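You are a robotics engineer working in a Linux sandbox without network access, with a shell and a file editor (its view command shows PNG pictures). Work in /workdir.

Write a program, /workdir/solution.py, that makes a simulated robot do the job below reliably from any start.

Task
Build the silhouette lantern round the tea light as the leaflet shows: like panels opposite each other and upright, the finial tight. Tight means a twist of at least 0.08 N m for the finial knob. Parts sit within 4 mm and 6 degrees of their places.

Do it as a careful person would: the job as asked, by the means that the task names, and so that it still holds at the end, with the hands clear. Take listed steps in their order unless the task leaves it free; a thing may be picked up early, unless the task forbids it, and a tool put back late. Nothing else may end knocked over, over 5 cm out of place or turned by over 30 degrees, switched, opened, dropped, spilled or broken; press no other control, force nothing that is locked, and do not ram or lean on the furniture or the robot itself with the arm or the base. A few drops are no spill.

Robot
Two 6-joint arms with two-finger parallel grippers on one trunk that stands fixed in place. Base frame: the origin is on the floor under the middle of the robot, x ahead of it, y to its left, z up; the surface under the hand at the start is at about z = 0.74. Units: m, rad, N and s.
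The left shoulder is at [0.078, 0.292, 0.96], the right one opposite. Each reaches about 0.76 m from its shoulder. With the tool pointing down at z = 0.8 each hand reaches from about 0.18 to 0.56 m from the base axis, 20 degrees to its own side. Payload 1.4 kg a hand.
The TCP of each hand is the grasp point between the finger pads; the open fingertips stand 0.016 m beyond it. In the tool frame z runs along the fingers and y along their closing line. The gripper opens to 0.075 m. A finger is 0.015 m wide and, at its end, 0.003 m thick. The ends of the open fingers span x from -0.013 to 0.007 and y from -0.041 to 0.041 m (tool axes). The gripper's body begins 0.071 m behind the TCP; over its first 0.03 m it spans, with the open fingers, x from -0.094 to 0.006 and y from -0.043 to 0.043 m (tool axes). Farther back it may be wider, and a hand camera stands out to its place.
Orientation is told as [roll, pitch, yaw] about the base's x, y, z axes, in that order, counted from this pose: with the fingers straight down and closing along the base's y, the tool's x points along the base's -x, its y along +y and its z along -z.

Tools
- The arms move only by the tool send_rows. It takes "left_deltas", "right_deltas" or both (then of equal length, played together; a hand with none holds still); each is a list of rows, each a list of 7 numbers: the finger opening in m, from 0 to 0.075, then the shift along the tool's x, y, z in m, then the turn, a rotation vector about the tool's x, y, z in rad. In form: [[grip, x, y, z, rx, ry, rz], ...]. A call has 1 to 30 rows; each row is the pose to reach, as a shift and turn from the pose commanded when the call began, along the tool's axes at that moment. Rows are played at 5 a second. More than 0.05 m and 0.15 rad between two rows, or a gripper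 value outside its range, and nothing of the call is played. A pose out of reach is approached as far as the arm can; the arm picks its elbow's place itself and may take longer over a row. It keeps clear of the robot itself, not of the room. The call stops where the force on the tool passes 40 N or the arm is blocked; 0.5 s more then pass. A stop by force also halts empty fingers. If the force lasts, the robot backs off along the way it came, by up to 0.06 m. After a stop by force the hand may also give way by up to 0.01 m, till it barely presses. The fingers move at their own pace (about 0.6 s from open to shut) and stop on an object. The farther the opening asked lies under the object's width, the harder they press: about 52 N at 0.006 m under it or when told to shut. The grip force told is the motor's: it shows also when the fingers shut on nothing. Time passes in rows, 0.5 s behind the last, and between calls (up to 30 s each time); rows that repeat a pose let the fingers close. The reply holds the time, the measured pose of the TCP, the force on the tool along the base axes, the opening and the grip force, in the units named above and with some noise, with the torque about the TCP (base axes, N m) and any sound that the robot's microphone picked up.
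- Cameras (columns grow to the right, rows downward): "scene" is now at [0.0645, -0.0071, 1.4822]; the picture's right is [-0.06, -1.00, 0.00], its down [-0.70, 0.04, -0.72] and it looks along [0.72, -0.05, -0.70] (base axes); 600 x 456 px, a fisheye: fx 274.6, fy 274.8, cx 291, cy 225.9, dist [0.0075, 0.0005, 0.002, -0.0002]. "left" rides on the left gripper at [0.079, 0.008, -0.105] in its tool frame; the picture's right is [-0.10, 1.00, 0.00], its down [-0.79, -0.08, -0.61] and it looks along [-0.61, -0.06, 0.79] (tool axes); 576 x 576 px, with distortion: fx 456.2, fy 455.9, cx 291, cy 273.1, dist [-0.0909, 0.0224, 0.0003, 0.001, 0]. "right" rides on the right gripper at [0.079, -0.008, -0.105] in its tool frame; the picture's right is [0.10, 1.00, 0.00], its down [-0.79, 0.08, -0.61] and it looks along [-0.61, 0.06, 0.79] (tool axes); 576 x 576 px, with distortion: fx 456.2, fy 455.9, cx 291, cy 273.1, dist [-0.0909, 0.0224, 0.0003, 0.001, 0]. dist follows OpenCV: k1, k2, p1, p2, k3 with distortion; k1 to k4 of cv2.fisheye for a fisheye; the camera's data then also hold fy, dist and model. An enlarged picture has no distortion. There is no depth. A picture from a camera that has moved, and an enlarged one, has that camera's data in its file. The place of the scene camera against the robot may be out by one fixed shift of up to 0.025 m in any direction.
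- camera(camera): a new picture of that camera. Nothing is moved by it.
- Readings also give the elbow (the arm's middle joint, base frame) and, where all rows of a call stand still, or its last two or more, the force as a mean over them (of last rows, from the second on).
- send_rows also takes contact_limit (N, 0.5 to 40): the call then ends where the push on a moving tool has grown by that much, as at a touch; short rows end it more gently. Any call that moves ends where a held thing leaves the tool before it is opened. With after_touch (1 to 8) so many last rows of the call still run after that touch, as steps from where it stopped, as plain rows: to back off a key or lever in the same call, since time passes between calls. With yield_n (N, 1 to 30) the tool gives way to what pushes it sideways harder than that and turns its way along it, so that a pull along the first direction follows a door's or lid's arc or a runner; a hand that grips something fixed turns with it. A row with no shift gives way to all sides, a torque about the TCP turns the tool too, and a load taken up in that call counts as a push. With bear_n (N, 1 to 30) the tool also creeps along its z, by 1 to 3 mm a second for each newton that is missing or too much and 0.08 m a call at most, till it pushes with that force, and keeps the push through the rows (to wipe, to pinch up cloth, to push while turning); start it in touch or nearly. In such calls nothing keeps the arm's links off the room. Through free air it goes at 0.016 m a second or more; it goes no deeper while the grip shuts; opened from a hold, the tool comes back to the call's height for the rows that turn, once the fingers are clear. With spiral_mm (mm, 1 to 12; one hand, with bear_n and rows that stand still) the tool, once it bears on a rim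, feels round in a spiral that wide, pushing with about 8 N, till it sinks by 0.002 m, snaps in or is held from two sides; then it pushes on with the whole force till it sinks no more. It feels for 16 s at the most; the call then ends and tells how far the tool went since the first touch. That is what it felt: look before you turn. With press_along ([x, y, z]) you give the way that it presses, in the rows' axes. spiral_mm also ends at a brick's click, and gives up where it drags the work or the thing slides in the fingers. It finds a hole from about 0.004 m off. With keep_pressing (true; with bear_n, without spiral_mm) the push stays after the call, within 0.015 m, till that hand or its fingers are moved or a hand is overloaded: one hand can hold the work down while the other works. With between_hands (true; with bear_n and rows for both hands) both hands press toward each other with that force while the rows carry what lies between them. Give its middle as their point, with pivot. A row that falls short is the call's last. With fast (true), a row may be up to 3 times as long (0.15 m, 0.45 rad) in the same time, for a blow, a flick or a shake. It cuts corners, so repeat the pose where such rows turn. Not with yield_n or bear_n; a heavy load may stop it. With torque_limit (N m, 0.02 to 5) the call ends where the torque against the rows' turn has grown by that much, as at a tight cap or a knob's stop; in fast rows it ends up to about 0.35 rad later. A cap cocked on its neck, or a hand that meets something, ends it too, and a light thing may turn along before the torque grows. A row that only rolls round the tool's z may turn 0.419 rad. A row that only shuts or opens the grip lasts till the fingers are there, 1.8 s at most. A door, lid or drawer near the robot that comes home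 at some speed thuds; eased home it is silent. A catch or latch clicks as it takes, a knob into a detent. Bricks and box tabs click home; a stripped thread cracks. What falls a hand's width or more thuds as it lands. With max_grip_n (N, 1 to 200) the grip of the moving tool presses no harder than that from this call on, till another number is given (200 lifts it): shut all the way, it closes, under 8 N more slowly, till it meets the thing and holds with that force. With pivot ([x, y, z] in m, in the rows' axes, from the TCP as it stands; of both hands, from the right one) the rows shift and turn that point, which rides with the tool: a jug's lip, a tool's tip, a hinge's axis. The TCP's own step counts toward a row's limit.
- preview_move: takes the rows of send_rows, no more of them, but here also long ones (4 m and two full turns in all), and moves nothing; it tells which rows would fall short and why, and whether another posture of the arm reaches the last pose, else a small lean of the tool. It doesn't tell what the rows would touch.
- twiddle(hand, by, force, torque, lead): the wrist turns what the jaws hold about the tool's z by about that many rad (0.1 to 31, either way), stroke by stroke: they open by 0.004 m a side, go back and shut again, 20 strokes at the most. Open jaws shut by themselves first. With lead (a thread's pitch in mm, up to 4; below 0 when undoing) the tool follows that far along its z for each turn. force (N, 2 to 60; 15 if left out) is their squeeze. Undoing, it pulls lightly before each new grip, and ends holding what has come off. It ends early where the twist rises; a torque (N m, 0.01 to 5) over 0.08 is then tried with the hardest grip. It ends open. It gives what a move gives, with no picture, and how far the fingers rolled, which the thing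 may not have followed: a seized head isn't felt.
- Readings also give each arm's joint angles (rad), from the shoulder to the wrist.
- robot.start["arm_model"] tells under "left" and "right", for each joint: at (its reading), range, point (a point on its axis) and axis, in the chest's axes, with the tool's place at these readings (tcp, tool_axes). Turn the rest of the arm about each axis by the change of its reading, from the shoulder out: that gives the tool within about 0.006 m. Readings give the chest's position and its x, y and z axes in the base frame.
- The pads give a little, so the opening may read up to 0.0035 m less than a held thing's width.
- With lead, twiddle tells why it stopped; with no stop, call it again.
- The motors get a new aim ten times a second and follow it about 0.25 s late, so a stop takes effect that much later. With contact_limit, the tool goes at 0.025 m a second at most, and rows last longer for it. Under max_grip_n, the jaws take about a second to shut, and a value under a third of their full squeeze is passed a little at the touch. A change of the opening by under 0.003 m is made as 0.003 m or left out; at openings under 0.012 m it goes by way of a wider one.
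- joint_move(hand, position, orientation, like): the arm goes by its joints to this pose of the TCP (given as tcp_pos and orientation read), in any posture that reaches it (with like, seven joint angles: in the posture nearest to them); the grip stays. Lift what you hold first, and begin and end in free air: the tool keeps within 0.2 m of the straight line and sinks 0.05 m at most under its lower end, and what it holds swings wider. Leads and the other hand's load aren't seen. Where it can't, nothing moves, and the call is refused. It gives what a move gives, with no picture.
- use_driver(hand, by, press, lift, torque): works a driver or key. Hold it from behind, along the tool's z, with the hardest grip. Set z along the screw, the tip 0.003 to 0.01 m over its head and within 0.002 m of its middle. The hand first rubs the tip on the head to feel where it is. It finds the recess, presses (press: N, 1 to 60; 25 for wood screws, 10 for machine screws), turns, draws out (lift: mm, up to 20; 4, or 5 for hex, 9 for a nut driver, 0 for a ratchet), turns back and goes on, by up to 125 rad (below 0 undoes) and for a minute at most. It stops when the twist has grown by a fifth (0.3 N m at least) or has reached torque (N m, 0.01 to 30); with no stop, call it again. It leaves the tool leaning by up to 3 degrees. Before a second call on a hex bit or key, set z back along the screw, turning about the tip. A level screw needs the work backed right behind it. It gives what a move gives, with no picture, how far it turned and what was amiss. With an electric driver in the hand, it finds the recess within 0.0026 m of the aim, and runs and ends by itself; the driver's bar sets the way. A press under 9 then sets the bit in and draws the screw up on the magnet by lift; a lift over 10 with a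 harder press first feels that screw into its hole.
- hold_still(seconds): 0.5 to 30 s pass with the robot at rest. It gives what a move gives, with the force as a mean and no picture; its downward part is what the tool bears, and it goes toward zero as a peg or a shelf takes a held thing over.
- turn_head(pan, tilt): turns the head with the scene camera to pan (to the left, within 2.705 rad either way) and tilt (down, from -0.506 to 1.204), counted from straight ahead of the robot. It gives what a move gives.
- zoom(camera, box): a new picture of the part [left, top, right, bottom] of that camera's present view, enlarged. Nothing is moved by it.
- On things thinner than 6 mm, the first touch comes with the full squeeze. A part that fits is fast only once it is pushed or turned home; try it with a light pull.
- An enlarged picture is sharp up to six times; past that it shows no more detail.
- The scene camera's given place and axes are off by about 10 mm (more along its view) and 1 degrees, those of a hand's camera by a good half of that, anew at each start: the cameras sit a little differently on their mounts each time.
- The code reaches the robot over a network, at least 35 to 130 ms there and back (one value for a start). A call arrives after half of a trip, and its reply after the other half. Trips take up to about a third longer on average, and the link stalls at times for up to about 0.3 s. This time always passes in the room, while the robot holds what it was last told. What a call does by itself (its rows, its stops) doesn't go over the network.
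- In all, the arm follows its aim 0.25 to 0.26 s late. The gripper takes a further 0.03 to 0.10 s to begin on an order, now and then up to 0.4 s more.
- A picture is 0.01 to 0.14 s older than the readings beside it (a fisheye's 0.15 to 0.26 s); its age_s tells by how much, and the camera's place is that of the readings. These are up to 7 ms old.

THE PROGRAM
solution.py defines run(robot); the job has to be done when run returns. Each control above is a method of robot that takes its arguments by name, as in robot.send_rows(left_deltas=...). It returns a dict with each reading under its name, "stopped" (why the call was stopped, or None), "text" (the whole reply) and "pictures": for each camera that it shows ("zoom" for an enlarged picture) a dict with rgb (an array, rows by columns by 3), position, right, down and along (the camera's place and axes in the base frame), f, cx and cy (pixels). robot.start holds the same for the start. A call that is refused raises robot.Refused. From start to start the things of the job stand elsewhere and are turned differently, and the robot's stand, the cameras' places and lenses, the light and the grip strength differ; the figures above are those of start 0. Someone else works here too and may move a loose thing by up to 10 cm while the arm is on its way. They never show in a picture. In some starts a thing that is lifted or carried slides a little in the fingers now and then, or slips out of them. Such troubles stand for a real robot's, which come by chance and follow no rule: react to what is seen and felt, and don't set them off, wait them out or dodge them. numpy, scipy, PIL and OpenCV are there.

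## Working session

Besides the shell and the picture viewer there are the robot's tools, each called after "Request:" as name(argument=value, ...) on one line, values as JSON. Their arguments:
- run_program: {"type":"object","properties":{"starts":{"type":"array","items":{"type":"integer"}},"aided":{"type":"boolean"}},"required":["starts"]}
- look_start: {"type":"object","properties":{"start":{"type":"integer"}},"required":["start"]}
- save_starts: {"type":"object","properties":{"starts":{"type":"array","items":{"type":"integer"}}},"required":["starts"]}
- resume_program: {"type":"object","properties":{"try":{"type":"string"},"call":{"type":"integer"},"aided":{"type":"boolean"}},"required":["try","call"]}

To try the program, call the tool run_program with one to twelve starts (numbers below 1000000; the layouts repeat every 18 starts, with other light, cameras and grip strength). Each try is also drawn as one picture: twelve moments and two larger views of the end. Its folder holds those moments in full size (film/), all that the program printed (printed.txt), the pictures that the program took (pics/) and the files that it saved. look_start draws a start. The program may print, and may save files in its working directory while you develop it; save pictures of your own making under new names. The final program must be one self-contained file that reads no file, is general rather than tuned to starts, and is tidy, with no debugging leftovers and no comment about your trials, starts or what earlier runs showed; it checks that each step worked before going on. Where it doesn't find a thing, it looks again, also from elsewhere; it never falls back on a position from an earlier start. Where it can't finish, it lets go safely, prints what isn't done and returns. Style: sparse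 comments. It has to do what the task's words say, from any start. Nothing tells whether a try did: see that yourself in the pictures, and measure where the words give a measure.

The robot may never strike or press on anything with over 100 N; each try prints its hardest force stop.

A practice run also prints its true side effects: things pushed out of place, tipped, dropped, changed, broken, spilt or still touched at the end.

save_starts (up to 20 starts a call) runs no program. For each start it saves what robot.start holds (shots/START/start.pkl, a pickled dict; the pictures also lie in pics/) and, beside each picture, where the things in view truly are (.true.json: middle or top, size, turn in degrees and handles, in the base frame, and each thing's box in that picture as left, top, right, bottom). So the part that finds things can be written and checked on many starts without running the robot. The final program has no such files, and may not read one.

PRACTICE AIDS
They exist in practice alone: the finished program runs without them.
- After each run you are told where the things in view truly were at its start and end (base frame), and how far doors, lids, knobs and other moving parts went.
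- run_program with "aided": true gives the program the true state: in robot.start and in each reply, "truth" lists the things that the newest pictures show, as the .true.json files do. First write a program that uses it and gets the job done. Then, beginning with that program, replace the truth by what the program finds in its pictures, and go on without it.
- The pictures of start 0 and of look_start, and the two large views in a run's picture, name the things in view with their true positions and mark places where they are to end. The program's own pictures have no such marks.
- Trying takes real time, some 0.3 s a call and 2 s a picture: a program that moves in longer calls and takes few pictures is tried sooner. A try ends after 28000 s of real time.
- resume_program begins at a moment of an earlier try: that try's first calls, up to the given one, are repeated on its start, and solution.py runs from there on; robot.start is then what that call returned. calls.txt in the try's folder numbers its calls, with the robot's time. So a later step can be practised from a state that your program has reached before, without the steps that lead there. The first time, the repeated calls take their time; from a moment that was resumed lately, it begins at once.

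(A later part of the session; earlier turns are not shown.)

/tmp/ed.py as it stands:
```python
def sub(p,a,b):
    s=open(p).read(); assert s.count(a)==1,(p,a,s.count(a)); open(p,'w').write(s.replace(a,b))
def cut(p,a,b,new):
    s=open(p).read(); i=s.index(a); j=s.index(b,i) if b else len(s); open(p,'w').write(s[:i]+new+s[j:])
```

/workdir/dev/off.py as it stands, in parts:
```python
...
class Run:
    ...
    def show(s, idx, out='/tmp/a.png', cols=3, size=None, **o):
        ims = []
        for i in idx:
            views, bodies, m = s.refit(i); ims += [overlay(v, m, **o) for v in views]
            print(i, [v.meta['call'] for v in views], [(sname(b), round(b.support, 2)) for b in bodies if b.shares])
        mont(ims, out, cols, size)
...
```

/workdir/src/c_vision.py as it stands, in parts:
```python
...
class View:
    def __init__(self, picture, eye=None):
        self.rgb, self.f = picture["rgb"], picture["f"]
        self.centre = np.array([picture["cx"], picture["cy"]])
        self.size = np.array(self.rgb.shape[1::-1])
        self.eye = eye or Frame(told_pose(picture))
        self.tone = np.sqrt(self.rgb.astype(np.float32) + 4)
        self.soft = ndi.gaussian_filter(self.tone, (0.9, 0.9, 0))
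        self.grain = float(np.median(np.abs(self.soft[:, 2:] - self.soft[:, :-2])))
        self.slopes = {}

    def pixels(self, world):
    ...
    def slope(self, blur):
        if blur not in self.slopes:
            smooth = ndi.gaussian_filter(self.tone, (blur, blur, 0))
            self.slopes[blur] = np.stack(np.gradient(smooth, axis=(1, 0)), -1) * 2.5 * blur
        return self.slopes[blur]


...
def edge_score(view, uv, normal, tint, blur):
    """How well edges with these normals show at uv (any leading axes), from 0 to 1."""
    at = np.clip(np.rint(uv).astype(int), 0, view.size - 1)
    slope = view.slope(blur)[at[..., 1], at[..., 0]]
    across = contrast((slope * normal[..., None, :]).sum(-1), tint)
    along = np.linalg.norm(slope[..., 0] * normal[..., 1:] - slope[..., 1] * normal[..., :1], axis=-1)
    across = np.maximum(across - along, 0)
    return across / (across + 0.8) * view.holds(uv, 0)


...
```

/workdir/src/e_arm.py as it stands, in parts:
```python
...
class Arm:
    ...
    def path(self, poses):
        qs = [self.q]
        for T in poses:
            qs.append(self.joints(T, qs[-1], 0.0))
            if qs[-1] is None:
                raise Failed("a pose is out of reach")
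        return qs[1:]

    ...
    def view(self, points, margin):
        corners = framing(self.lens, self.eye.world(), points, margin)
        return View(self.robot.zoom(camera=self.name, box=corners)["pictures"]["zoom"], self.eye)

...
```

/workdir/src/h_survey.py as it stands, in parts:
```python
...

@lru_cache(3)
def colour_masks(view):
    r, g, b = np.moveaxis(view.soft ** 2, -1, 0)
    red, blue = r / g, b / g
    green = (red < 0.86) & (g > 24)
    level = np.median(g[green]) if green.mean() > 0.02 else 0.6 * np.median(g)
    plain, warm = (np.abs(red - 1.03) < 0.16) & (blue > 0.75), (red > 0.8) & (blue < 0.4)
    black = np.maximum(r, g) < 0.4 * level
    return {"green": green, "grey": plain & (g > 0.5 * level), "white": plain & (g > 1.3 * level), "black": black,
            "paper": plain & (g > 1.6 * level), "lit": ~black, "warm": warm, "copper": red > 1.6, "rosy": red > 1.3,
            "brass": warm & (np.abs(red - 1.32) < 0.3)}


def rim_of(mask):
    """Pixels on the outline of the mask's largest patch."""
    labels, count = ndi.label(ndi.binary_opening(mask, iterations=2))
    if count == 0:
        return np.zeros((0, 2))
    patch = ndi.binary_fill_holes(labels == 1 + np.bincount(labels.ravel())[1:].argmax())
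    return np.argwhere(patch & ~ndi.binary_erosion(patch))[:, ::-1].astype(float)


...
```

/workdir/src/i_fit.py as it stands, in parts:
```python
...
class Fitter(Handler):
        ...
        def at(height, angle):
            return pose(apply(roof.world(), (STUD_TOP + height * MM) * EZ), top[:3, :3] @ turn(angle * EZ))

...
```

```bash
cd /workdir && cat src/i_fit.py
```

```text
# ---------------------------------------------------------------- fitting the parts

class Fitter(Handler):
    def bring(self, arm, place, points):
        """Carries the load to a pose over its place and measures it there."""
        part = arm.load
        self.go(arm, place @ inv(part.T))
        self.watch(arm, apply(place, points))
        self.see(arm)

    def see(self, arm, free=None):
        self.look(corners_of(arm.load), free, arm.load)
        if arm.load.support < 0.4:
            raise Failed("the %s isn't seen in the hand" % arm.load.name)

    def line_up(self, arm, place, point, tolerance, tries=3):
        """Holds the load at a pose, till a point of it is seen within tolerance of where it belongs."""
        for _ in range(tries):
            arm.reach(place @ inv(arm.load.T), tolerance, apply(arm.load.T, point), 5)
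            self.see(arm)
            miss = apply(arm.load.world(), point) - apply(place, point)
            note("line up", miss * 1000, gap(place, arm.load.world())[3:] * 1000, arm.load.support)
            if np.abs(miss * [1, 1, 0.5]).max() < tolerance:
                break

    def lift(self, arm, place, height):
        arm.rise(height - gap(place, arm.load.world())[2])

    def inspect(self, arm, points, free, good, held=None):
        """Looks, if need be from several sides, till what is seen passes a test."""
        tried, expected = [], {body: body.T for body in free}
        for _ in range(3):
            for body in free:
                body.T = expected[body]
            if tried:
                self.watch(arm, points, tried)
            tried.append(arm.twin.q)
            self.look(points, free, held)
            if good():
                return True
        return False

    def confirm(self, arm, part, place, spread):
        def sits():
            miss = gap(place, part.T)
            note("confirm", part.name, part.support, miss * 1000)
            return part.support > 0.4 and np.linalg.norm(miss[:3]) < 3.5 * MM and np.linalg.norm(miss[3:]) < 5 * DEG

        part.T = place
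        part.fitted = self.inspect(arm, corners_of(part), {part: spread}, sits)
        if part.fitted or part.support > 0.6:
            part.T, part.seat = inv(self.base.T) @ part.T, inv(self.base.T) @ place
            part.parent, part.doubtful = self.base, False
        if not part.fitted:
            raise Failed("the %s doesn't sit in its place" % part.name)

    def verify(self, arm, free):
        """Makes sure that these parts are still in the lantern; one that isn't has to be found and fitted anew."""
        points = np.vstack([corners_of(part) for part in free])
        if not self.inspect(arm, points, free, lambda: min(part.support for part in free) > 0.42):
            lost = min(free, key=lambda part: part.support)
            lost.fitted, self.things = False, [b for b in self.things if lost not in b.chain()]
            raise Failed("the %s isn't seen in its place" % lost.name)

    def stir(self, arm, place, radius, force):
        """Feels round with the load while it bears down, so that it can drop into a place that is just beside it."""
        ring = [nudged(place, [radius * np.cos(a), radius * np.sin(a), 0]) for a in np.arange(13) * np.pi / 6]
        arm.press([P @ inv(arm.load.T) for P in ring + [place]], arm.load.T[:3, 3], -force * EZ)

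    def fit_light(self, light):
        arm, seat = self.take(light, light_uses(self.base.T))
        self.bring(arm, nudged(seat, 0.03 * EZ), lathe([(19, 0), (19, 18)], 6))

        def seated():
            self.see(arm)
            miss = gap(seat, light.world())
            note("light down", miss * 1000)
            return miss[2] < 4.2 * MM and np.linalg.norm(miss[:2]) < 2.5 * MM

        for radius in (2, 3, 4, 3):
            self.line_up(arm, nudged(seat, 0.011 * EZ), ANY, 1.2 * MM)
            arm.push(nudged(seat, -MM * EZ), 5, ANY, -EZ, ANY)
            if not seated():
                self.stir(arm, nudged(seat, 2 * MM * EZ), radius * MM, 0.5)
                if not seated():
                    self.lift(arm, seat, 0.012)
                    continue
            self.release(arm)
            return self.confirm(arm, light, seat, [2, 2, 2, 40, 40, 0.1])
        raise Failed("the tea light doesn't go into the ring")

    def fit_post(self, post, corner):
        """Sets a corner of the tilted post into the socket's corner, and rights it from there."""
        arm, (socket, way) = self.take(post, post_uses(self.base.T, corner))
        low, ahead = 5.7 * MM * way, socket[:3, :3] @ unit(way)

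        def offset(tag):
            """How far the low corner stands beyond its place, towards the two walls and up (mm)."""
            self.see(arm)
            P = inv(socket) @ post.world()
            note(tag, (apply(P, low) - low) * (way + EZ) * 1000, turn_of(P) * 1000, post.support)
            return (apply(P, low) - low) * (way + EZ) / MM

        def push(aim, tilt, rows, force, start):
            arm.push(nudged(post_pose(socket, way, 0, 0, tilt), socket[:3, :3] @ (aim * (way + EZ)) * MM), rows, low, force, start)

        sink, weight = 3, 2
        for _ in range(6):
            self.bring(arm, post_pose(socket, way, 3.5, 20), box((-6, 6), (-6, 6), (-20, 0, 20, 50)))
            self.line_up(arm, post_pose(socket, way, 3.5, 5), low, 2 * MM)
            aim, force = np.array([0.5, 0.5, -sink]), -1.2 * EZ
            push(aim - [4, 4, 0], POST_TILT, 4, force, ANY)
            for last in (False, False, True):
                for side in (0.6, -0.6, 0):
                    force, start = 2 * unit(ahead + side * np.cross(EZ, ahead)) - 0.5 * EZ, force
                    push(aim, POST_TILT, 3, force, start)
                beyond = offset("corner")
                inside = beyond[2] < -3.3
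                short, aim[2] = (beyond[:2] < -0.95) & ~inside, min(aim[2], beyond[2])
                if last or beyond[:2].max() > 2.5 or not short.any() and beyond[2] < -1.5:
                    break
                aim += [*(2 * short), -1.5 * (not short.any())]
            if beyond[:2].max() < 2.5 and (inside or beyond[:2].min() > -2.5):
                force, start = 1.2 * ahead - weight * EZ, force
                push(aim - 2 * EZ, 0, 10, force, start)
                push(-21 * EZ, 0, 6, -2.5 * EZ, force)
                if offset("down")[2] < -16:
                    self.release(arm)
                    return self.confirm(arm, post, nudged(socket, -0.02 * EZ), [0.5, 0.5, 2, 30, 30, 0.2])
                weight = min(weight + 1.5, 5)
            else:
                sink = np.clip(sink + (1.5 if beyond[:2].max() > 2.5 else -1), 1, 7)
            self.lift(arm, socket, 0.02)
        raise Failed("the post doesn't go into its socket")

    def fit_panel(self, panel, side):
        """Hooks the tilted panel's low corner into the first post's groove, levels it, swings its other edge
        into the second groove and lets it down."""
        arm, slot = self.take(panel, panel_uses(self.base.T, side))
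        posts = [b for b in self.things if b.shape is POST]
        posts = [min(posts, key=lambda p: np.linalg.norm(p.world()[:3, 3] - apply(slot, s * SOCKET * EX))) for s in (-1, 1)]
        first, back = -32.5 * MM * EX, -0.8 * slot[:3, 0]
        loose = {post: [0.3, 0.3, 0.1, 30, 30, 0.2] for post in posts}

        def offsets(tag):
            """How far each edge stands from the middle of its post's top, along the panel and across it (mm)."""
            self.see(arm, loose)
            tops = np.array([apply(inv(panel.world()) @ post.world(), 108 * MM * EZ) for post in posts]) / MM
            note(tag, apply(inv(slot) @ panel.world(), first) * 1000, "tops", *tops[:, :2], np.array([b.support for b in [panel] + posts]))
            return np.abs(tops[:, 0]) - 32.5, tops[:, 1]

        def hook():
            self.line_up(arm, panel_pose(slot, -26, 0, 93, 12), first, 1.5 * MM)
            arm.carry(panel_pose(slot, -26, 0, 81, 12))
            arm.push(panel_pose(slot, -33, 0, 81, 12), 4, first, back, ANY)
            for _ in range(4):
                along, across = offsets("hook")
                if 1 < along[0] < 4.5 and abs(across[0]) < 1.8:
                    return True
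                if along[0] < 4.5 or abs(across[0]) > 5:
                    return False
                arm.push(panel_pose(slot, -33.5, 6 * np.sign(across[0]), 81, 12), 7, first, back)
                arm.push(panel_pose(slot, -35, 0, 81, 12), 5, first, back)

        def centred(z):
            """With one edge in its groove, wipes the other over its post's face till the post drops onto it."""
            for _ in range(5):
                along, across = offsets("centre")
                inside = (along > 1) & (along < 5) & (np.abs(across) < np.where(along < 4.4, 3, 1.6))
                if inside.all():
                    return True
                free = inside.argmin()
                if not inside.any() or along[free] < 4.5 or abs(across[free]) > 6:
                    return False
                side = 1 if free else -1
                x = np.clip(-0.5 * side - 0.5 * (apply(inv(slot), panel.world()[:3, 3])[0] / MM + 0.5 * side), -1.5, 1.5)
                level = panel_pose(slot, x - 32.5, 0, z)
                for swing in (4.5 * DEG * side * np.sign(across[free]), 0):
                    arm.slide(swung(level, apply(level, side * first), swing * EZ) @ inv(panel.T), 1.5 * MM)

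        def lower():
            arm.push(panel_pose(slot, -36, 0, 78), 10, first, back)
            for x, z in ((-33, 76), (-32.5, 45)):
                arm.carry(panel_pose(slot, x, 0, z))
                if not centred(z):
                    return False
            arm.carry(panel_pose(slot, -32.5, 0, 0))
            self.see(arm, loose)
            return gap(slot, panel.world())[2] < 6 * MM

        for _ in range(6):
            self.bring(arm, panel_pose(slot, -26.5, 0, 102, 12), box((-32, 0, 32), (0,), (-20, 0, 30)))
            if hook() and lower():
                self.release(arm)
                return self.confirm(arm, panel, slot, [0.03, 1, 2, 30, 10, 10])
            self.lift(arm, slot, 0.102)
            self.verify(arm, loose)
        raise Failed("the panel doesn't go into its grooves")

    def fit_roof(self, roof):
        arm, seat = self.take(roof, roof_uses(self.base.T))
        self.bring(arm, nudged(seat, 0.025 * EZ), box((-46, 46), (-46, 46), (0, 8)))
        for radius in (2, 4, 5, 5):
            self.line_up(arm, nudged(seat, 0.012 * EZ), ANY, 1.2 * MM)
            arm.push(nudged(seat, -MM * EZ), 5, ANY, -1.5 * EZ, ANY)
            self.stir(arm, nudged(seat, -MM * EZ), radius * MM, 2)
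            self.see(arm)
            miss = gap(seat, roof.world())
            note("roof round", miss * 1000)
            if miss[2] + 0.05 * np.abs(miss[3:5]).sum() < 3 * MM:
                self.release(arm)
                return self.confirm(arm, roof, seat, [2, 2, 2, 30, 30, 30])
        raise Failed("the roof doesn't go over the posts")

    def start_finial(self, finial, roof):
        """Sets the finial on the stud and gives it a first turn."""
        arm, top = self.take(finial, finial_uses(roof.world() @ pose(STUD_TOP * EZ)))
        loose = {roof: [2, 2, 0.5, 5, 5, 30]}

        def at(height, angle):
            return pose(apply(roof.world(), (STUD_TOP + height * MM) * EZ), top[:3, :3] @ turn(angle * EZ))

        def clear():
            return min(finial.support, roof.support) > 0.55

        def seated(tag):
            miss = apply(inv(roof.world()), finial.world()[:3, 3]) - STUD_TOP * EZ
            note(tag, miss * 1000, twist_of(roof.T) * 1000, finial.support, roof.support)
            return np.linalg.norm(miss[:2]) < 1.1 * MM and miss[2] < -0.4 * MM

        def stroke(start, end, force):
            arm.press([at(-1.5, a) @ inv(finial.T) for a in np.linspace(start, end, 13)[1:]], finial.T[:3, 3], -force * EZ)

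        def caught():
            """Once turned, the finial may hold the roof: it is only lifted again where it is plainly off the stud."""
            with suppress(Failed):
                stroke(0.7, -0.7, 2)
                if self.inspect(arm, corners_of(finial), loose, clear, finial) and not seated("turned"):
                    stroke(-0.7, 0.9, 0)
                    return False
            return True

        for _ in range(8):
            self.bring(arm, at(15, 0.7), lathe([(11, -20), (11, 0), (13, 15)], 6))
            if not self.inspect(arm, corners_of(finial), loose, clear, finial):
                self.verify(arm, loose)
                raise Failed("the finial isn't seen over the roof")
            self.line_up(arm, at(3.5, 0.7), ANY, 0.7 * MM)
            arm.push(at(-3, 0.7), 4, ANY, -EZ, ANY)
            if self.inspect(arm, corners_of(finial), loose, clear, finial) and seated("down") and caught():
                if arm.load:
                    self.release(arm)
                finial.seat, finial.parent, finial.doubtful = pose(STUD_TOP * EZ), roof, False
                finial.T = nudged(finial.seat, -1.2 * MM * EZ)
                return
            self.lift(arm, at(0, 0), 0.015)
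        raise Failed("the finial doesn't go on the stud")

    def stroke_range(self, room, hold, middle):
        """The angles between which the hand can turn round the finial with ease."""
        def easy(angle):
            q = room.arm.joints(hold(angle), margin=0.1)
            return q is not None and q[2] > 0.65 and room.clearance(q, KINDS["finial"].wide) > 0.02

        ends = [middle, middle]
        for k, step in enumerate((0.1, -0.1)):
            while abs(ends[k] - middle) < 1.45 and easy(middle) and easy(ends[k] + step):
                ends[k] += step
        return ends

    def plan_strokes(self, finial, roof):
        """The arm, the grip and the middle angle that allow long strokes with little lean."""
        options = []
        for arm in self.arms:
            room = Room(arm, [b for b in self.things if b not in (finial, roof)])
            bearing = np.arctan2(*(finial.world()[:3, 3] - arm.points[0])[1::-1])
            for cost, grip in finial.kind.holds:
                def hold(angle, height=0):
                    return pose(finial.world()[:3, 3] + height * EZ, turn(angle * EZ)) @ grip

                for middle in bearing + np.array([0, -0.4, 0.4]):
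                    ends = self.stroke_range(room, hold, middle)
                    trouble = room.trouble(hold(middle, 0.04), finial.kind.wide) + 0.1 * abs(middle - bearing)
                    options.append((cost + trouble + 2 * (ends[1] - ends[0]), arm, grip, middle, ends))
        return min(options, key=lambda option: option[0])[1:]

    def fit_finial(self, finial):
        """Screws the finial down in strokes, till the fingers slip on it at a twist well above the one asked."""
        roof, = self.parts("roof")
        if finial.parent is not roof:
            self.start_finial(finial, roof)
        arm, grip, angle, ends = self.plan_strokes(finial, roof)
        free = {roof: [2, 2, 0.5, 5, 5, 30], finial: [0.3, 0.3, 0.6, 1, 1, 0.1]}

        def axis(a, centre=None):
            x, y, z = finial.world()[:3, 3]
            return pose([x, y, z] if centre is None else [*centre[:2, 3], z], turn(a * EZ))

        self.set_errand(arm, [axis(a) @ grip for a in np.linspace(*ends, 5)])
        arm.set_grip(finial.kind.wide)
        self.go(arm, nudged(axis(angle) @ grip, 0.035 * EZ))
        self.watch(arm, np.r_[corners_of(finial), corners_of(roof)])
        self.verify(arm, free)
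        arm.reach(nudged(axis(angle) @ grip, 0.035 * EZ), 2.5 * MM)
        arm.slide(axis(angle) @ grip)
        room = Room(arm, [b for b in self.things if b not in (finial, roof)], arm.twin)
        ends = self.stroke_range(room, lambda a: axis(a) @ grip, angle)
        note("ends", arm.name, np.round(np.arcsin(grip[0, 2]) / DEG), angle, *ends)
        force = 26
        for _ in range(int(60 / max(ends[0] - ends[1], 0.8))):
            arm.follow(arm.path([axis(a) @ grip for a in np.linspace(angle, ends[0], 18)[1:]]))
            self.verify(arm, free)
            note("regrip", gap(arm.hand.T, axis(ends[0]) @ grip)[:3] * 1000, (finial.T[:3, 3] - STUD_TOP * EZ) * 1000, twist_of(roof.T) * 1000, finial.support, roof.support)
            arm.reach(axis(ends[0]) @ grip, 1.8 * MM)
            arm.set_grip(0, max_grip_n=force)
            held, depth, twists = inv(arm.hand.T) @ axis(ends[0]), (STUD_TOP - finial.T[2, 3]) / MM, [0, 0]
            for piece in np.array_split(np.linspace(*ends, 25)[1:], 6 if depth > 5.5 else 1):
                arm.press([axis(a, self.base.T) @ inv(held) for a in piece], held[:3, 3], -EZ)
                angle = piece[-1]
                twists.append(arm.reply[arm.name + "_moment"][2])
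                if depth > 5.5 and min(twists[-2:]) > np.median(arm.idle_twists or 0.12) + 0.11:
                    note("tight", np.array(twists), np.median(arm.idle_twists or 0.12))
                    return self.leave_finial(arm, finial, roof, free)
            note("stroke", arm.width, np.array(twists))
            if depth < 5.5:
                arm.idle_twists.append(twists[-1])
            force = min(force + 5 * (depth > 6.8), 40)
            arm.relax()
            arm.set_grip(finial.kind.wide)
        raise Failed("the finial doesn't get tight")

    def leave_finial(self, arm, finial, roof, free):
        """The posts have play in their sockets: stands the lantern straight before letting go."""
        def askew(shift, angle):
            miss = gap(roof.world(), self.base.T @ roof.seat) * [1, 1, 0, 0, 0, 1]
            note("straighten", miss * 1000)
            return miss * (np.linalg.norm(miss[:2]) > shift * MM or abs(miss[5]) > angle * DEG)

        arm.relax()
        for _ in range(3):
            self.look(corners_of(roof), free)
            miss = askew(1.5, 1.5)
            if not miss.any():
                break
            arm.slide(nudged(swung(arm.hand.T, roof.world()[:3, 3], miss[3:]), miss[:3]))
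        arm.relax()
        arm.set_grip(finial.kind.wide)
        arm.rise(0.035)
        self.verify(arm, free)
        if askew(3.3, 5).any():
            raise Failed("the lantern doesn't stand straight")
        finial.fitted = True
```

```bash
cd /workdir && cat dev/harness.py dev/main.py dev/off.py dev/drop.py dev/ed.py; cat dev/n.sh; dev/n.sh 035_start91 150 | sed -n 20,75p
```

```text
# ================= development harness
import pickle, io, time, base64, zlib, traceback, copy
from PIL import Image, ImageDraw
np.set_printoptions(suppress=True, linewidth=220, precision=2)
LOG = []
FITS = []
class Rec:
    def __init__(s, robot):
        s._r = robot; s.start = robot.start; s.Refused = robot.Refused; s.n = 0; s.truth = robot.start.get('truth'); s.truths = []; s.t = 0
        LOG.append(('start', {}, strip(robot.start)))
    def __getattr__(s, name):
        fn = getattr(s._r, name)
        def call(**k):
            r = fn(**k); s.n += 1
            s.t = r.get('time', s.t)
            if r.get('pictures') and 'truth' in r: s.truth = r['truth']; s.truths.append(s.truth)
            for p in r.get('pictures', {}).values(): p['call'] = s.n
            LOG.append((name, k, strip(r)))
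            odd = [l for l in r.get('text', '').split('\n') if name not in ('zoom', 'camera') and not l.startswith(('time', 'left_', 'right_', 'chest', 'head pan', 'left joints', 'right joints'))]
            if odd or r.get('stopped'): print('   [call %d %s] %s | %s' % (s.n, name, r.get('stopped'), ' / '.join(odd)[:400]))
            return r
        return call
def strip(r):
    r = {k: v for k, v in r.items() if k != 'truth'}
    r['pictures'] = {n: {k: v for k, v in p.items() if k != 'rgb'} for n, p in r.get('pictures', {}).items()}
    return r
class Pk(pickle.Pickler):
    def persistent_id(s, o):
        if isinstance(o, type) and globals().get(o.__name__) is o and o.__module__ == Frame.__module__: return ('g', o.__name__)
        if isinstance(o, Rec): return ('robot',)
        if isinstance(o, np.ndarray) and o.ndim == 3 and o.dtype == np.uint8: return ('img', o.shape)
        if isinstance(o, Shape):
            for n, v in globals().items():
                if v is o: return ('g', n)
            if getattr(o, 'made', None): return ('made',) + o.made
        if isinstance(o, View): return ('view', o.meta, o.eye)
class Up(pickle.Unpickler):
    robot = None; loader = None
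    def persistent_load(s, p):
        if p[0] == 'g': return globals()[p[1]]
        if p[0] == 'robot': return Up.robot
        if p[0] == 'img': return np.zeros(p[1], np.uint8)
        if p[0] == 'made': return globals()[p[1]](*p[2])
        if p[0] == 'view': return Up.loader(p[1], p[2]) if Up.loader else None
def dumps(o):
    b = io.BytesIO(); Pk(b).dump(o); return b.getvalue()
def loads(b): return Up(io.BytesIO(b)).load()
def tagged(name):
    fn = globals()[name]
    def make(*a):
        sh = fn(*a); sh.made = (name, a); return sh
    globals()[name] = make
tagged('gripper_shape'); tagged('finger_shape')
_vi = View.__init__
def _view_init(s, picture, eye=None):
    _vi(s, picture, eye); s.meta = {k: v for k, v in picture.items() if k != 'rgb'}
View.__init__ = _view_init
_fit = fit
def sname(b):
    return next((n for n, v in globals().items() if v is b.shape), getattr(b.shape, 'made', ('?',))[0])
def fit(views, bodies, reach, pairs, **k):
    k['pairs'] = pairs
    for b in bodies: b.shares = {}
    if not str(views[0].meta.get('call')).startswith('pano'): FITS.append(dumps((views, bodies, reach, k)))
    return _fit(views, bodies, reach, **k)
def overlay(view, matches, gamma=.6, scale=1):
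    im = Image.fromarray((255 * (view.rgb / 255) ** gamma).astype(np.uint8))
    if scale != 1: im = im.resize((int(im.width * scale), int(im.height * scale)), Image.BICUBIC)
    d = ImageDraw.Draw(im)
    for v, body, E, found, normal, weight, span, noise in matches:
        if v is view:
            uv = v.pixels(apply(body.world(), E[:, :3])); ok = (abs(((uv - found) * normal).sum(1)) < 1.5 * noise) & (weight > .3)
            for (x, y), o in zip((uv + .5) * scale, ok): d.rectangle([x - .5, y - .5, x + .5, y + .5], fill=(0, 255, 255) if o else (255, 0, 0))
    return np.array(im)
STATES = {}
def checkpoint(name, job):
    STATES[name] = (job.robot.n, dumps(job)); print('## checkpoint', name, 'call', job.robot.n, 't', job.robot.t)
def run(robot):
    rec = Rec(robot); Up.robot = REC[0] = rec; t = time.process_time()
    try:
        dev_main(rec)
    except Exception:
        print(traceback.format_exc())
    finally:
        print('calls', rec.n, 'cpu', round(time.process_time() - t), 'fits', len(FITS))
        open('notes.txt', 'w').write('\n'.join(NOTES) + '\n'); import builtins; builtins.print(NOTES[-2:][0][-300:])
        pickle.dump(dict(log=LOG, fits=FITS, states=STATES, follows=FOLLOWS), open('log.pkl', 'wb'))

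def truth_pose(t, lift):
    return pose(np.array(t['centre']) - [0, 0, lift], turn(t['yaw'] * DEG * EZ))
def from_truth(job):
    tr = {}
    for t in job.robot.truth: tr.setdefault(t['name'], []).append(t)
    c = np.mean([t['centre'] for t in tr['corner post']], 0) * [1, 1, 0] + [-.055, -.1995, .775] if 'lantern base' not in tr else np.array(tr['lantern base'][0]['centre']) + [0, 0, .01]; z = c - [0, 0, .026]
    job.base = Frame(pose(c), shape=BASE)
    job.posts = [Part('post', pose(z + [.055, .132 + .045 * k, 0])) for k in range(4)]
    at = [(.083, -.15), (-.007, -.25), (.083, -.25), (-.007, -.15)]; Q = turn(90 * DEG * EZ)
    job.panels = [Part('panel', pose(z + [x, y, 0], Q)) for x, y in at]
    job.holders = [Frame(pose(z + [x, y, 0], Q), shape=HOLDER) for x, y in at]
    job.rack = Frame(pose(z + [.055, .1995, 0]), shape=RACK)
    job.roof = Part('roof', truth_pose(tr['lantern roof'][0], .027))
    job.light = Part('tea light', truth_pose(tr['battery tea light'][0], .017))
    job.finial = Part('finial', truth_pose(tr['finial knob'][0], .015))
    job.leaflet = Frame(pose(z + [.17, 0, -.009], turn(15 * DEG * EY)), shape=Shape([box((0, 100), (-260, 260), (0, 275))]))
    job.board = Frame(pose(z), shape=BOARD); job.light.T = pose(job.light.T[:3, 3]); job.finial.T = pose(job.finial.T[:3, 3])
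    job.things = [job.base, Frame(job.base.T, shape=HOLES), job.board, job.rack, job.leaflet, job.roof, job.light, job.finial] + job.posts + job.panels + job.holders
def true_of(robot, name, near):
    return min(((t['centre'], t['yaw'], t['tilt']) for t in robot.truth if t['name'] == name), key=lambda t: np.linalg.norm(t[0] - near), default=None)

REC = [None]
NOTES = []
def print(*w): NOTES.append(' '.join(map(str, w)))
def note(*w):
    print('%4d' % REC[0].n, 'f%d' % len(FITS), *[round(float(x), 4 if abs(x) < .08 else 2) if isinstance(x, (float, np.floating)) else np.round(x, 1) if isinstance(x, np.ndarray) and np.abs(x).max() > 1 else x for x in w])

def restore(robot):
    n, b = pickle.loads(zlib.decompress(base64.b64decode(STATE))); robot.n = n
    return loads(b)
FOLLOWS = []
_follow = Arm.follow
def _logged_follow(s, path, loads=None):
    before = s.q, s.motors, s.sag, s.drag; done = _follow(s, path, loads)
    FOLLOWS.append((REC[0].n, s.name, loads is not None, np.array(path), *before, s.aim, s.q, s.motors, s.load is not None)); return done
Arm.follow = _logged_follow

_attempt = Job.attempt
def _logged_attempt(s, *a):
    key = '%d' % (s.steps.index(a[0]))
    while key in STATES: key += '+'
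    checkpoint(key, s); return _attempt(s, *a)
Job.attempt = _logged_attempt
_recover = Job.recover
def _logged_recover(s):
    STATES['r%d' % s.robot.n] = (s.robot.n, dumps(s)); return _recover(s)
Job.recover = _logged_recover
_panorama = panorama
def panorama(robot):
    p = _panorama(robot); Image.fromarray(p['rgb']).save('pano%d.png' % robot.n); p['call'] = 'pano%d' % robot.n; return p
def dev_main(robot):
    if 'STATE' in globals():
        job = restore(robot)
    else:
        job = Job(robot); job.prepare()
    try:
        job.build(); note('DONE', robot.t)
    except Stop:
        note('STOP')
    except Failed as e:
        note('GIVE UP', str(e))
    job.leave()
class Stop(Exception): pass
_build_attempt = Job.attempt
def _stopping_attempt(s, *a):
    if s.steps.index(a[0]) >= globals().get('STOP', 99): raise Stop()
    return _build_attempt(s, *a)
Job.attempt = _stopping_attempt
import glob, sys, json, os
sys.path.insert(0, '/workdir')
for _f in sorted(glob.glob('/workdir/src/*.py')) + ['/workdir/dev/harness.py']: exec(compile(open(_f).read(), _f, 'exec'))
from mont import mont
from builtins import print
class Run:
    def __init__(s, pat):
        s.dir = sorted(glob.glob('/workdir/runs/' + pat + '*'))[-1]
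        s.__dict__.update(pickle.load(open(s.dir + '/log.pkl', 'rb')))
        s.pics = [(json.load(open(f)), f[:-5] + '.png') for f in sorted(glob.glob(s.dir + '/pics/*zoom.json'), key=lambda f: int(os.path.basename(f).split('_')[0]))]
        metas = [e[2]['pictures']['zoom'] for e in s.log if e[0] == 'zoom']
        s.file = {m['call']: p[1] for m, p in zip(metas[::-1], s.pics[::-1])}; s.meta = {m['call']: m for m in metas}
    def picture(s, call, m=None): return dict(m or s.meta[call], rgb=np.array(Image.open(s.file.get(call) or '%s/%s.png' % (s.dir, call)).convert('RGB')))
    def load(s, b):
        cache = {}
        def loader(m, eye):
            if (m['call'], id(eye)) not in cache: cache[m['call'], id(eye)] = View(s.picture(m['call'], m), eye)
            return cache[m['call'], id(eye)]
        Up.loader = loader; return loads(b)
    def refit(s, i, **o):
        views, bodies, reach, k = s.load(s.fits[i]); m = _fit(views, bodies, reach, **k)
        return views, bodies, m
    def show(s, idx, out='/tmp/a.png', cols=3, size=None, **o):
        ims = []
        for i in idx:
            views, bodies, m = s.refit(i); ims += [overlay(v, m, **o) for v in views]
            print(i, [v.meta['call'] for v in views], [(sname(b), round(b.support, 2)) for b in bodies if b.shares])
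        mont(ims, out, cols, size)
def job_at(r, call):
    k = max((v[0], n) for n, v in r.states.items() if v[0] <= call)[1]; job = r.load(r.states[k][1]); n0 = r.states[k][0]
    off = len(r.log) - 1 - int([l for l in open(r.dir + '/notes.txt') if l.startswith('calls')][0].split()[1])
    for e in r.log[n0 + off:call + off + 1]:
        if 'left_tcp_pos' in e[2]:
            for a in job.arms: a.note(e[2])
    return job
rawfit = _fit
def note(*w): pass

# dev only: makes the fingers let go in the middle of a call, as a slip would. DROP rows: [step, nth play with load, share]
DROP = []
_play = Arm.play
CUR = [0]
_drop_attempt = Job.attempt
def _attempt_noting_step(s, step):
    CUR[0] = s.steps.index(step)
    if not DROP and globals().get('RANDOM') and not STATES.get('drops'):
        rng = np.random.default_rng(); STATES['drops'] = (0, b'')
        for group in RANDOM: DROP.append([int(rng.choice(group)), int(rng.random() < .65), rng.uniform(.15, .95)])
        note('DROPS', DROP)
    return _drop_attempt(s, step)
Job.attempt = _attempt_noting_step
def _dropping_play(s, aims, rest=1, **options):
    if DROP and s.load and len(aims) > 1 and DROP[0][0] == CUR[0]:
        DROP[0][1] -= 1
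        if DROP[0][1] < 0:
            _, _, share = DROP.pop(0); r = s.robot; send = r.__getattr__('send_rows'); width = s.load.kind.width
            def fake(**k):
                key = s.name + '_deltas'; rows = [list(x) for x in k[key]]; n = min(int(share * len(rows)), len(rows) - 1)
                rows = rows[:n + 3]
                for x in rows[n:]: x[0] = width + 0.008
                TRUE[:] = [(s, s.command @ twist(np.array(rows[-1][1:])), s.motors), (s.twin, s.twin.command, s.twin.aim)]
                del r.send_rows; send(**{key: rows}); note('DROPPED', s.load.name, n, len(k[key]))
                send(**{key: [[width + 0.008] + [0] * 6] * 3})
                return dict(send(**{key: [[0] * 7] * 8}), stopped='the held thing left the tool')
            r.send_rows = fake
    try: return _play(s, aims, rest, **options)
    finally:
        for a, command, aim in TRUE: a.command, a.aim = command, a.inverse(command, a.motors)
        TRUE.clear()
TRUE = []
Arm.play = _dropping_play
def sub(p,a,b):
    s=open(p).read(); assert s.count(a)==1,(p,a,s.count(a)); open(p,'w').write(s.replace(a,b))
def cut(p,a,b,new):
    s=open(p).read(); i=s.index(a); j=s.index(b,i) if b else len(s); open(p,'w').write(s[:i]+new+s[j:])
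#!/bin/bash
# notes of a run without the routine lines
grep -v " found \| base moved 0...* \[ *-\?0\." /workdir/runs/$1*/notes.txt | sed 's/np.float..//g; s/  */ /g' | cut -c1-${2:-170}
 126 f59 down [ -0. 0.4 -19.7] [-2.8 2.5 5.8] 0.9
 131 f62 confirm post 0.85 [ 0. -0.3 0.3 -4.5 0.5 0. ]
## checkpoint 2 call 131 t 270.7
 134 f63 spot post 0.81 [-2.3 6. -0.5 13.2 -1. -0.3]
 139 f63 take left 10.0 [ 0.7 0.2 1.4 -3.7 1.1 3.5] 0.0116
 144 f64 watch 26 0.41 0.95
 149 f70 line up [-0.1 0.6 1.7] [ 4.5 0. -3. ] 0.89
 155 f73 corner [-0.6 -0.4 -3.4] [ 174.5 -179.2 4.1] 0.82
 159 f76 down [ 0.2 0.2 -20.2] [ 0.6 7.1 -5.9] 0.74
 164 f79 confirm post 0.83 [-0.04 -0.12 0.31 0.38 0.7 0.01]
## checkpoint 3 call 164 t 324.8
 167 f80 spot post 0.8 [-2.4 5.5 -0.4 8.7 -2.2 -0.3]
 171 f80 take left 0.0 [ 0.7 0.4 0.8 -8.7 0.6 1.3] 0.0116
 176 f81 watch 18 0.69 0.9
 181 f87 line up [-1.1 2.8 -1.3] [7.5 3.7 0.9] 0.87
 185 f90 line up [ 0.1 1.2 -1. ] [ 3. -3. -0.6] 0.89
 191 f93 corner [-0.4 -0.6 -3.6] [ 173.9 -172.1 2.2] 0.87
 195 f96 down [ 0.6 0.1 -20.2] [ 1.4 18.1 2.7] 0.79
 200 f99 confirm post 0.85 [-0.1 -0.3 0.2 -5.1 -1.6 0. ]
## checkpoint 4 call 200 t 384.3
 203 f100 spot post 0.84 [-0.6 -0.6 -0.1 -0.4 5.3 0.2]
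 207 f100 take left 0.0 [ 0.5 0.1 0.7 -0.9 4.2 4.9] 0.0116
 211 f101 watch 85 0.27 0.14
 213 f105 TROUBLE the base isn't where it was
 228 f105 base moved 0.72 [-30.9 -23.8 -0.1 -0. 0. 84.9]
## checkpoint 4+ call 228 t 426.9
 [call 230 send_rows] stopped in row 4 (left hand): the held thing left the tool; the commanded pose is now the measured one | stopped in row 4 (left 
 230 f105 TROUBLE the post has slipped out of the fingers
## checkpoint 4++ call 248 t 476.4
 259 f105 tumbled post 0.58 [322.1 53.7 754.7] 0.0057
 268 f109 examined post [(0.68), (0.69)] [-69.6 0. -18.2] -0.0053
 274 f113 examined post [(0.59), (0.65)] [-65.3 111.3 -32.2] 0.0107
 274 f113 ends [((0.034978107), None), ((0.018131496), None)]
 278 f114 spot post 0.64 [ -3.7 -0.8 11.3 16.6 2.5 -10.2]
 282 f114 take left 0.0 [ 1.6 1.2 12.3 -4.1 -9.2 5.4] 0.0297
 284 f114 TROUBLE the fingers don't get hold of the post
## checkpoint 4+++ call 298 t 596.4
 309 f114 tumbled post 0.58 [320.9 54.8 758.2] -0.0344
 318 f118 examined post [(0.62), (0.63)] [-69. 0.6 -19.7] -0.0078
 324 f122 examined post [(0.7), (0.81)] [-66.7 108.9 -25.1] 0.0042
 324 f122 ends [((0.13191827), None), ((0.01518326), None)]
 327 f123 spot post 0.71 [ -0.9 -2.4 10.6 17.1 0.8 -23.6]
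 333 f123 take left 0.0 [ 1.8 3.1 6.5 -10. -5.2 9.9] 0.0116
 335 f124 spot post 0.94 [ -0.2 9.3 -13.3 34.5 3. 0.7]
 335 f124 meeting 2.46 [[ 0.04 -0.97 -0.25]
 [ 0.29 0.1 0.89]]
 337 f125 spot post 0.94 [ 0.1 0.3 -0.5 -2.9 1.7 -0. ]
 340 f127 TROUBLE the post isn't seen in the other hand
 366 f127 base moved 0.76 [ 1.8 -0.3 -0. 0. -0. -21.3]
## checkpoint 4++++ call 366 t 767.9
 367 f128 spot post 0.95 [ 0.1 -0.1 -0.1 -38.6 1. -0.5]
 367 f128 meeting 2.52 [[-0.26 -0.87 -0.42]
 [ 0.36 0.11 0.95]]
 [call 369 send_rows] stopped in row 16 (left hand): the held thing left the tool; the commanded pose is now the measured one | heard: thud / stopped 
 369 f128 TROUBLE the post has slipped out of the fingers
 385 f128 base moved 0.75 [ 1.8 -0.3 -0. 0. -0. -21.7]
```

```bash
cd /workdir && cat > /tmp/e1.py <<'EOF'
import sys; sys.path.insert(0,'/workdir/dev')
from ed import *
S='/workdir/src/'
sub(S+'c_vision.py','''        self.tone = np.sqrt(self.rgb.astype(np.float32) + 4)
        self.soft = ndi.gaussian_filter(self.tone, (0.9, 0.9, 0))
        self.grain = float(np.median(np.abs(self.soft[:, 2:] - self.soft[:, :-2])))
        self.slopes = {}
''','''        self.soft = self.smoothed(0.9)
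        self.grain = float(np.median(np.abs(self.soft[:, 2:] - self.soft[:, :-2])))
        self.slopes = {}

    def smoothed(self, blur):
        return ndi.gaussian_filter(np.sqrt(self.rgb.astype(np.float32) + 4), (blur, blur, 0))
''')
sub(S+'c_vision.py','''            smooth = ndi.gaussian_filter(self.tone, (blur, blur, 0))
            self.slopes[blur] = np.stack(np.gradient(smooth, axis=(1, 0)), -1) * 2.5 * blur
        return self.slopes[blur]
''','''            slopes = np.gradient(self.smoothed(blur) * 2.5 * blur, axis=(1, 0))
            self.slopes[blur] = np.stack([s.astype(np.float16) for s in slopes], -1)
        return self.slopes[blur]

    @cached_property
    def masks(self):
        r, g, b = np.moveaxis(self.soft ** 2, -1, 0)
        red, blue = r / g, b / g
        green = (red < 0.86) & (g > 24)
        level = np.median(g[green]) if green.mean() > 0.02 else 0.6 * np.median(g)
        plain, warm = (np.abs(red - 1.03) < 0.16) & (blue > 0.75), (red > 0.8) & (blue < 0.4)
        black = np.maximum(r, g) < 0.4 * level
        return {"green": green, "grey": plain & (g > 0.5 * level), "white": plain & (g > 1.3 * level), "black": black,
                "paper": plain & (g > 1.6 * level), "lit": ~black, "warm": warm, "copper": red > 1.6, "rosy": red > 1.3,
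                "brass": warm & (np.abs(red - 1.32) < 0.3)}
''')
cut(S+'h_survey.py','@lru_cache(3)\ndef colour_masks','def rim_of','')
import re
for f in ('h_survey.py','h_tumble.py'):
    s=open(S+f).read(); s=s.replace('colour_masks(view)','view.masks'); open(S+f,'w').write(s)
sub(S+'c_vision.py','slope = view.slope(blur)[at[..., 1], at[..., 0]]','slope = view.slope(blur)[at[..., 1], at[..., 0]].astype(np.float32)')
EOF
python3 /tmp/e1.py && grep -n "colour_masks\|\.tone\|masks" src/*.py dev/t14.py | head -20
cat > /tmp/t.py <<'EOF'
from dev.off import *
r=Run('035_start91')
r.show([101,102,103,104],'/tmp/a.png',cols=3,size=500)
EOF
PYTHONPATH=/workdir OMP_NUM_THREADS=1 python3 /tmp/t.py
```

```text
src/c_vision.py:40:    def masks(self):
src/h_survey.py:40:    rim, told = rim_of(view.masks["green"])[::8], view.eye.T
src/h_survey.py:62:    white = view.masks["white"].copy()
src/h_survey.py:99:def likely_poses(view, masks, looks, rest, area, count=10):
src/h_survey.py:107:            share = share * colour_share(view, masks[look[0]], look, spots[:, :, None] + apply(rest.T, look[1]) @ turn(yaw * EZ).T)
src/h_survey.py:128:    share = colour_share(view, view.masks[look[0]], look, points[shown]) if shown.mean() > 0.25 else 0
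src/h_survey.py:136:    masks = {name: np.where(explained, 0.2 + 0.1 * mask, mask) for name, mask in view.masks.items()}
src/h_survey.py:140:        for spot in likely_poses(view, masks, LOOKS[body.shape], rest, area):
src/h_tumble.py:8:    shown = np.maximum(view.masks[FALLEN[shape][0]], 0.3 * covered(view, known))
src/h_tumble.py:19:    masks, apart = [colour_odds(view, shape, known) for view in views], np.cross(unit(ways[0]), unit(ways[-1])) / 2
src/h_tumble.py:28:        for view, mask, way, side in zip(views, masks, ways, (1, -1)):
101 [212] [('BASE', np.float64(0.09))]
102 [212] [('BASE', np.float64(0.18))]
103 [213] [('BASE', np.float64(0.14))]
104 [213] [('BASE', np.float64(0.21))]
```

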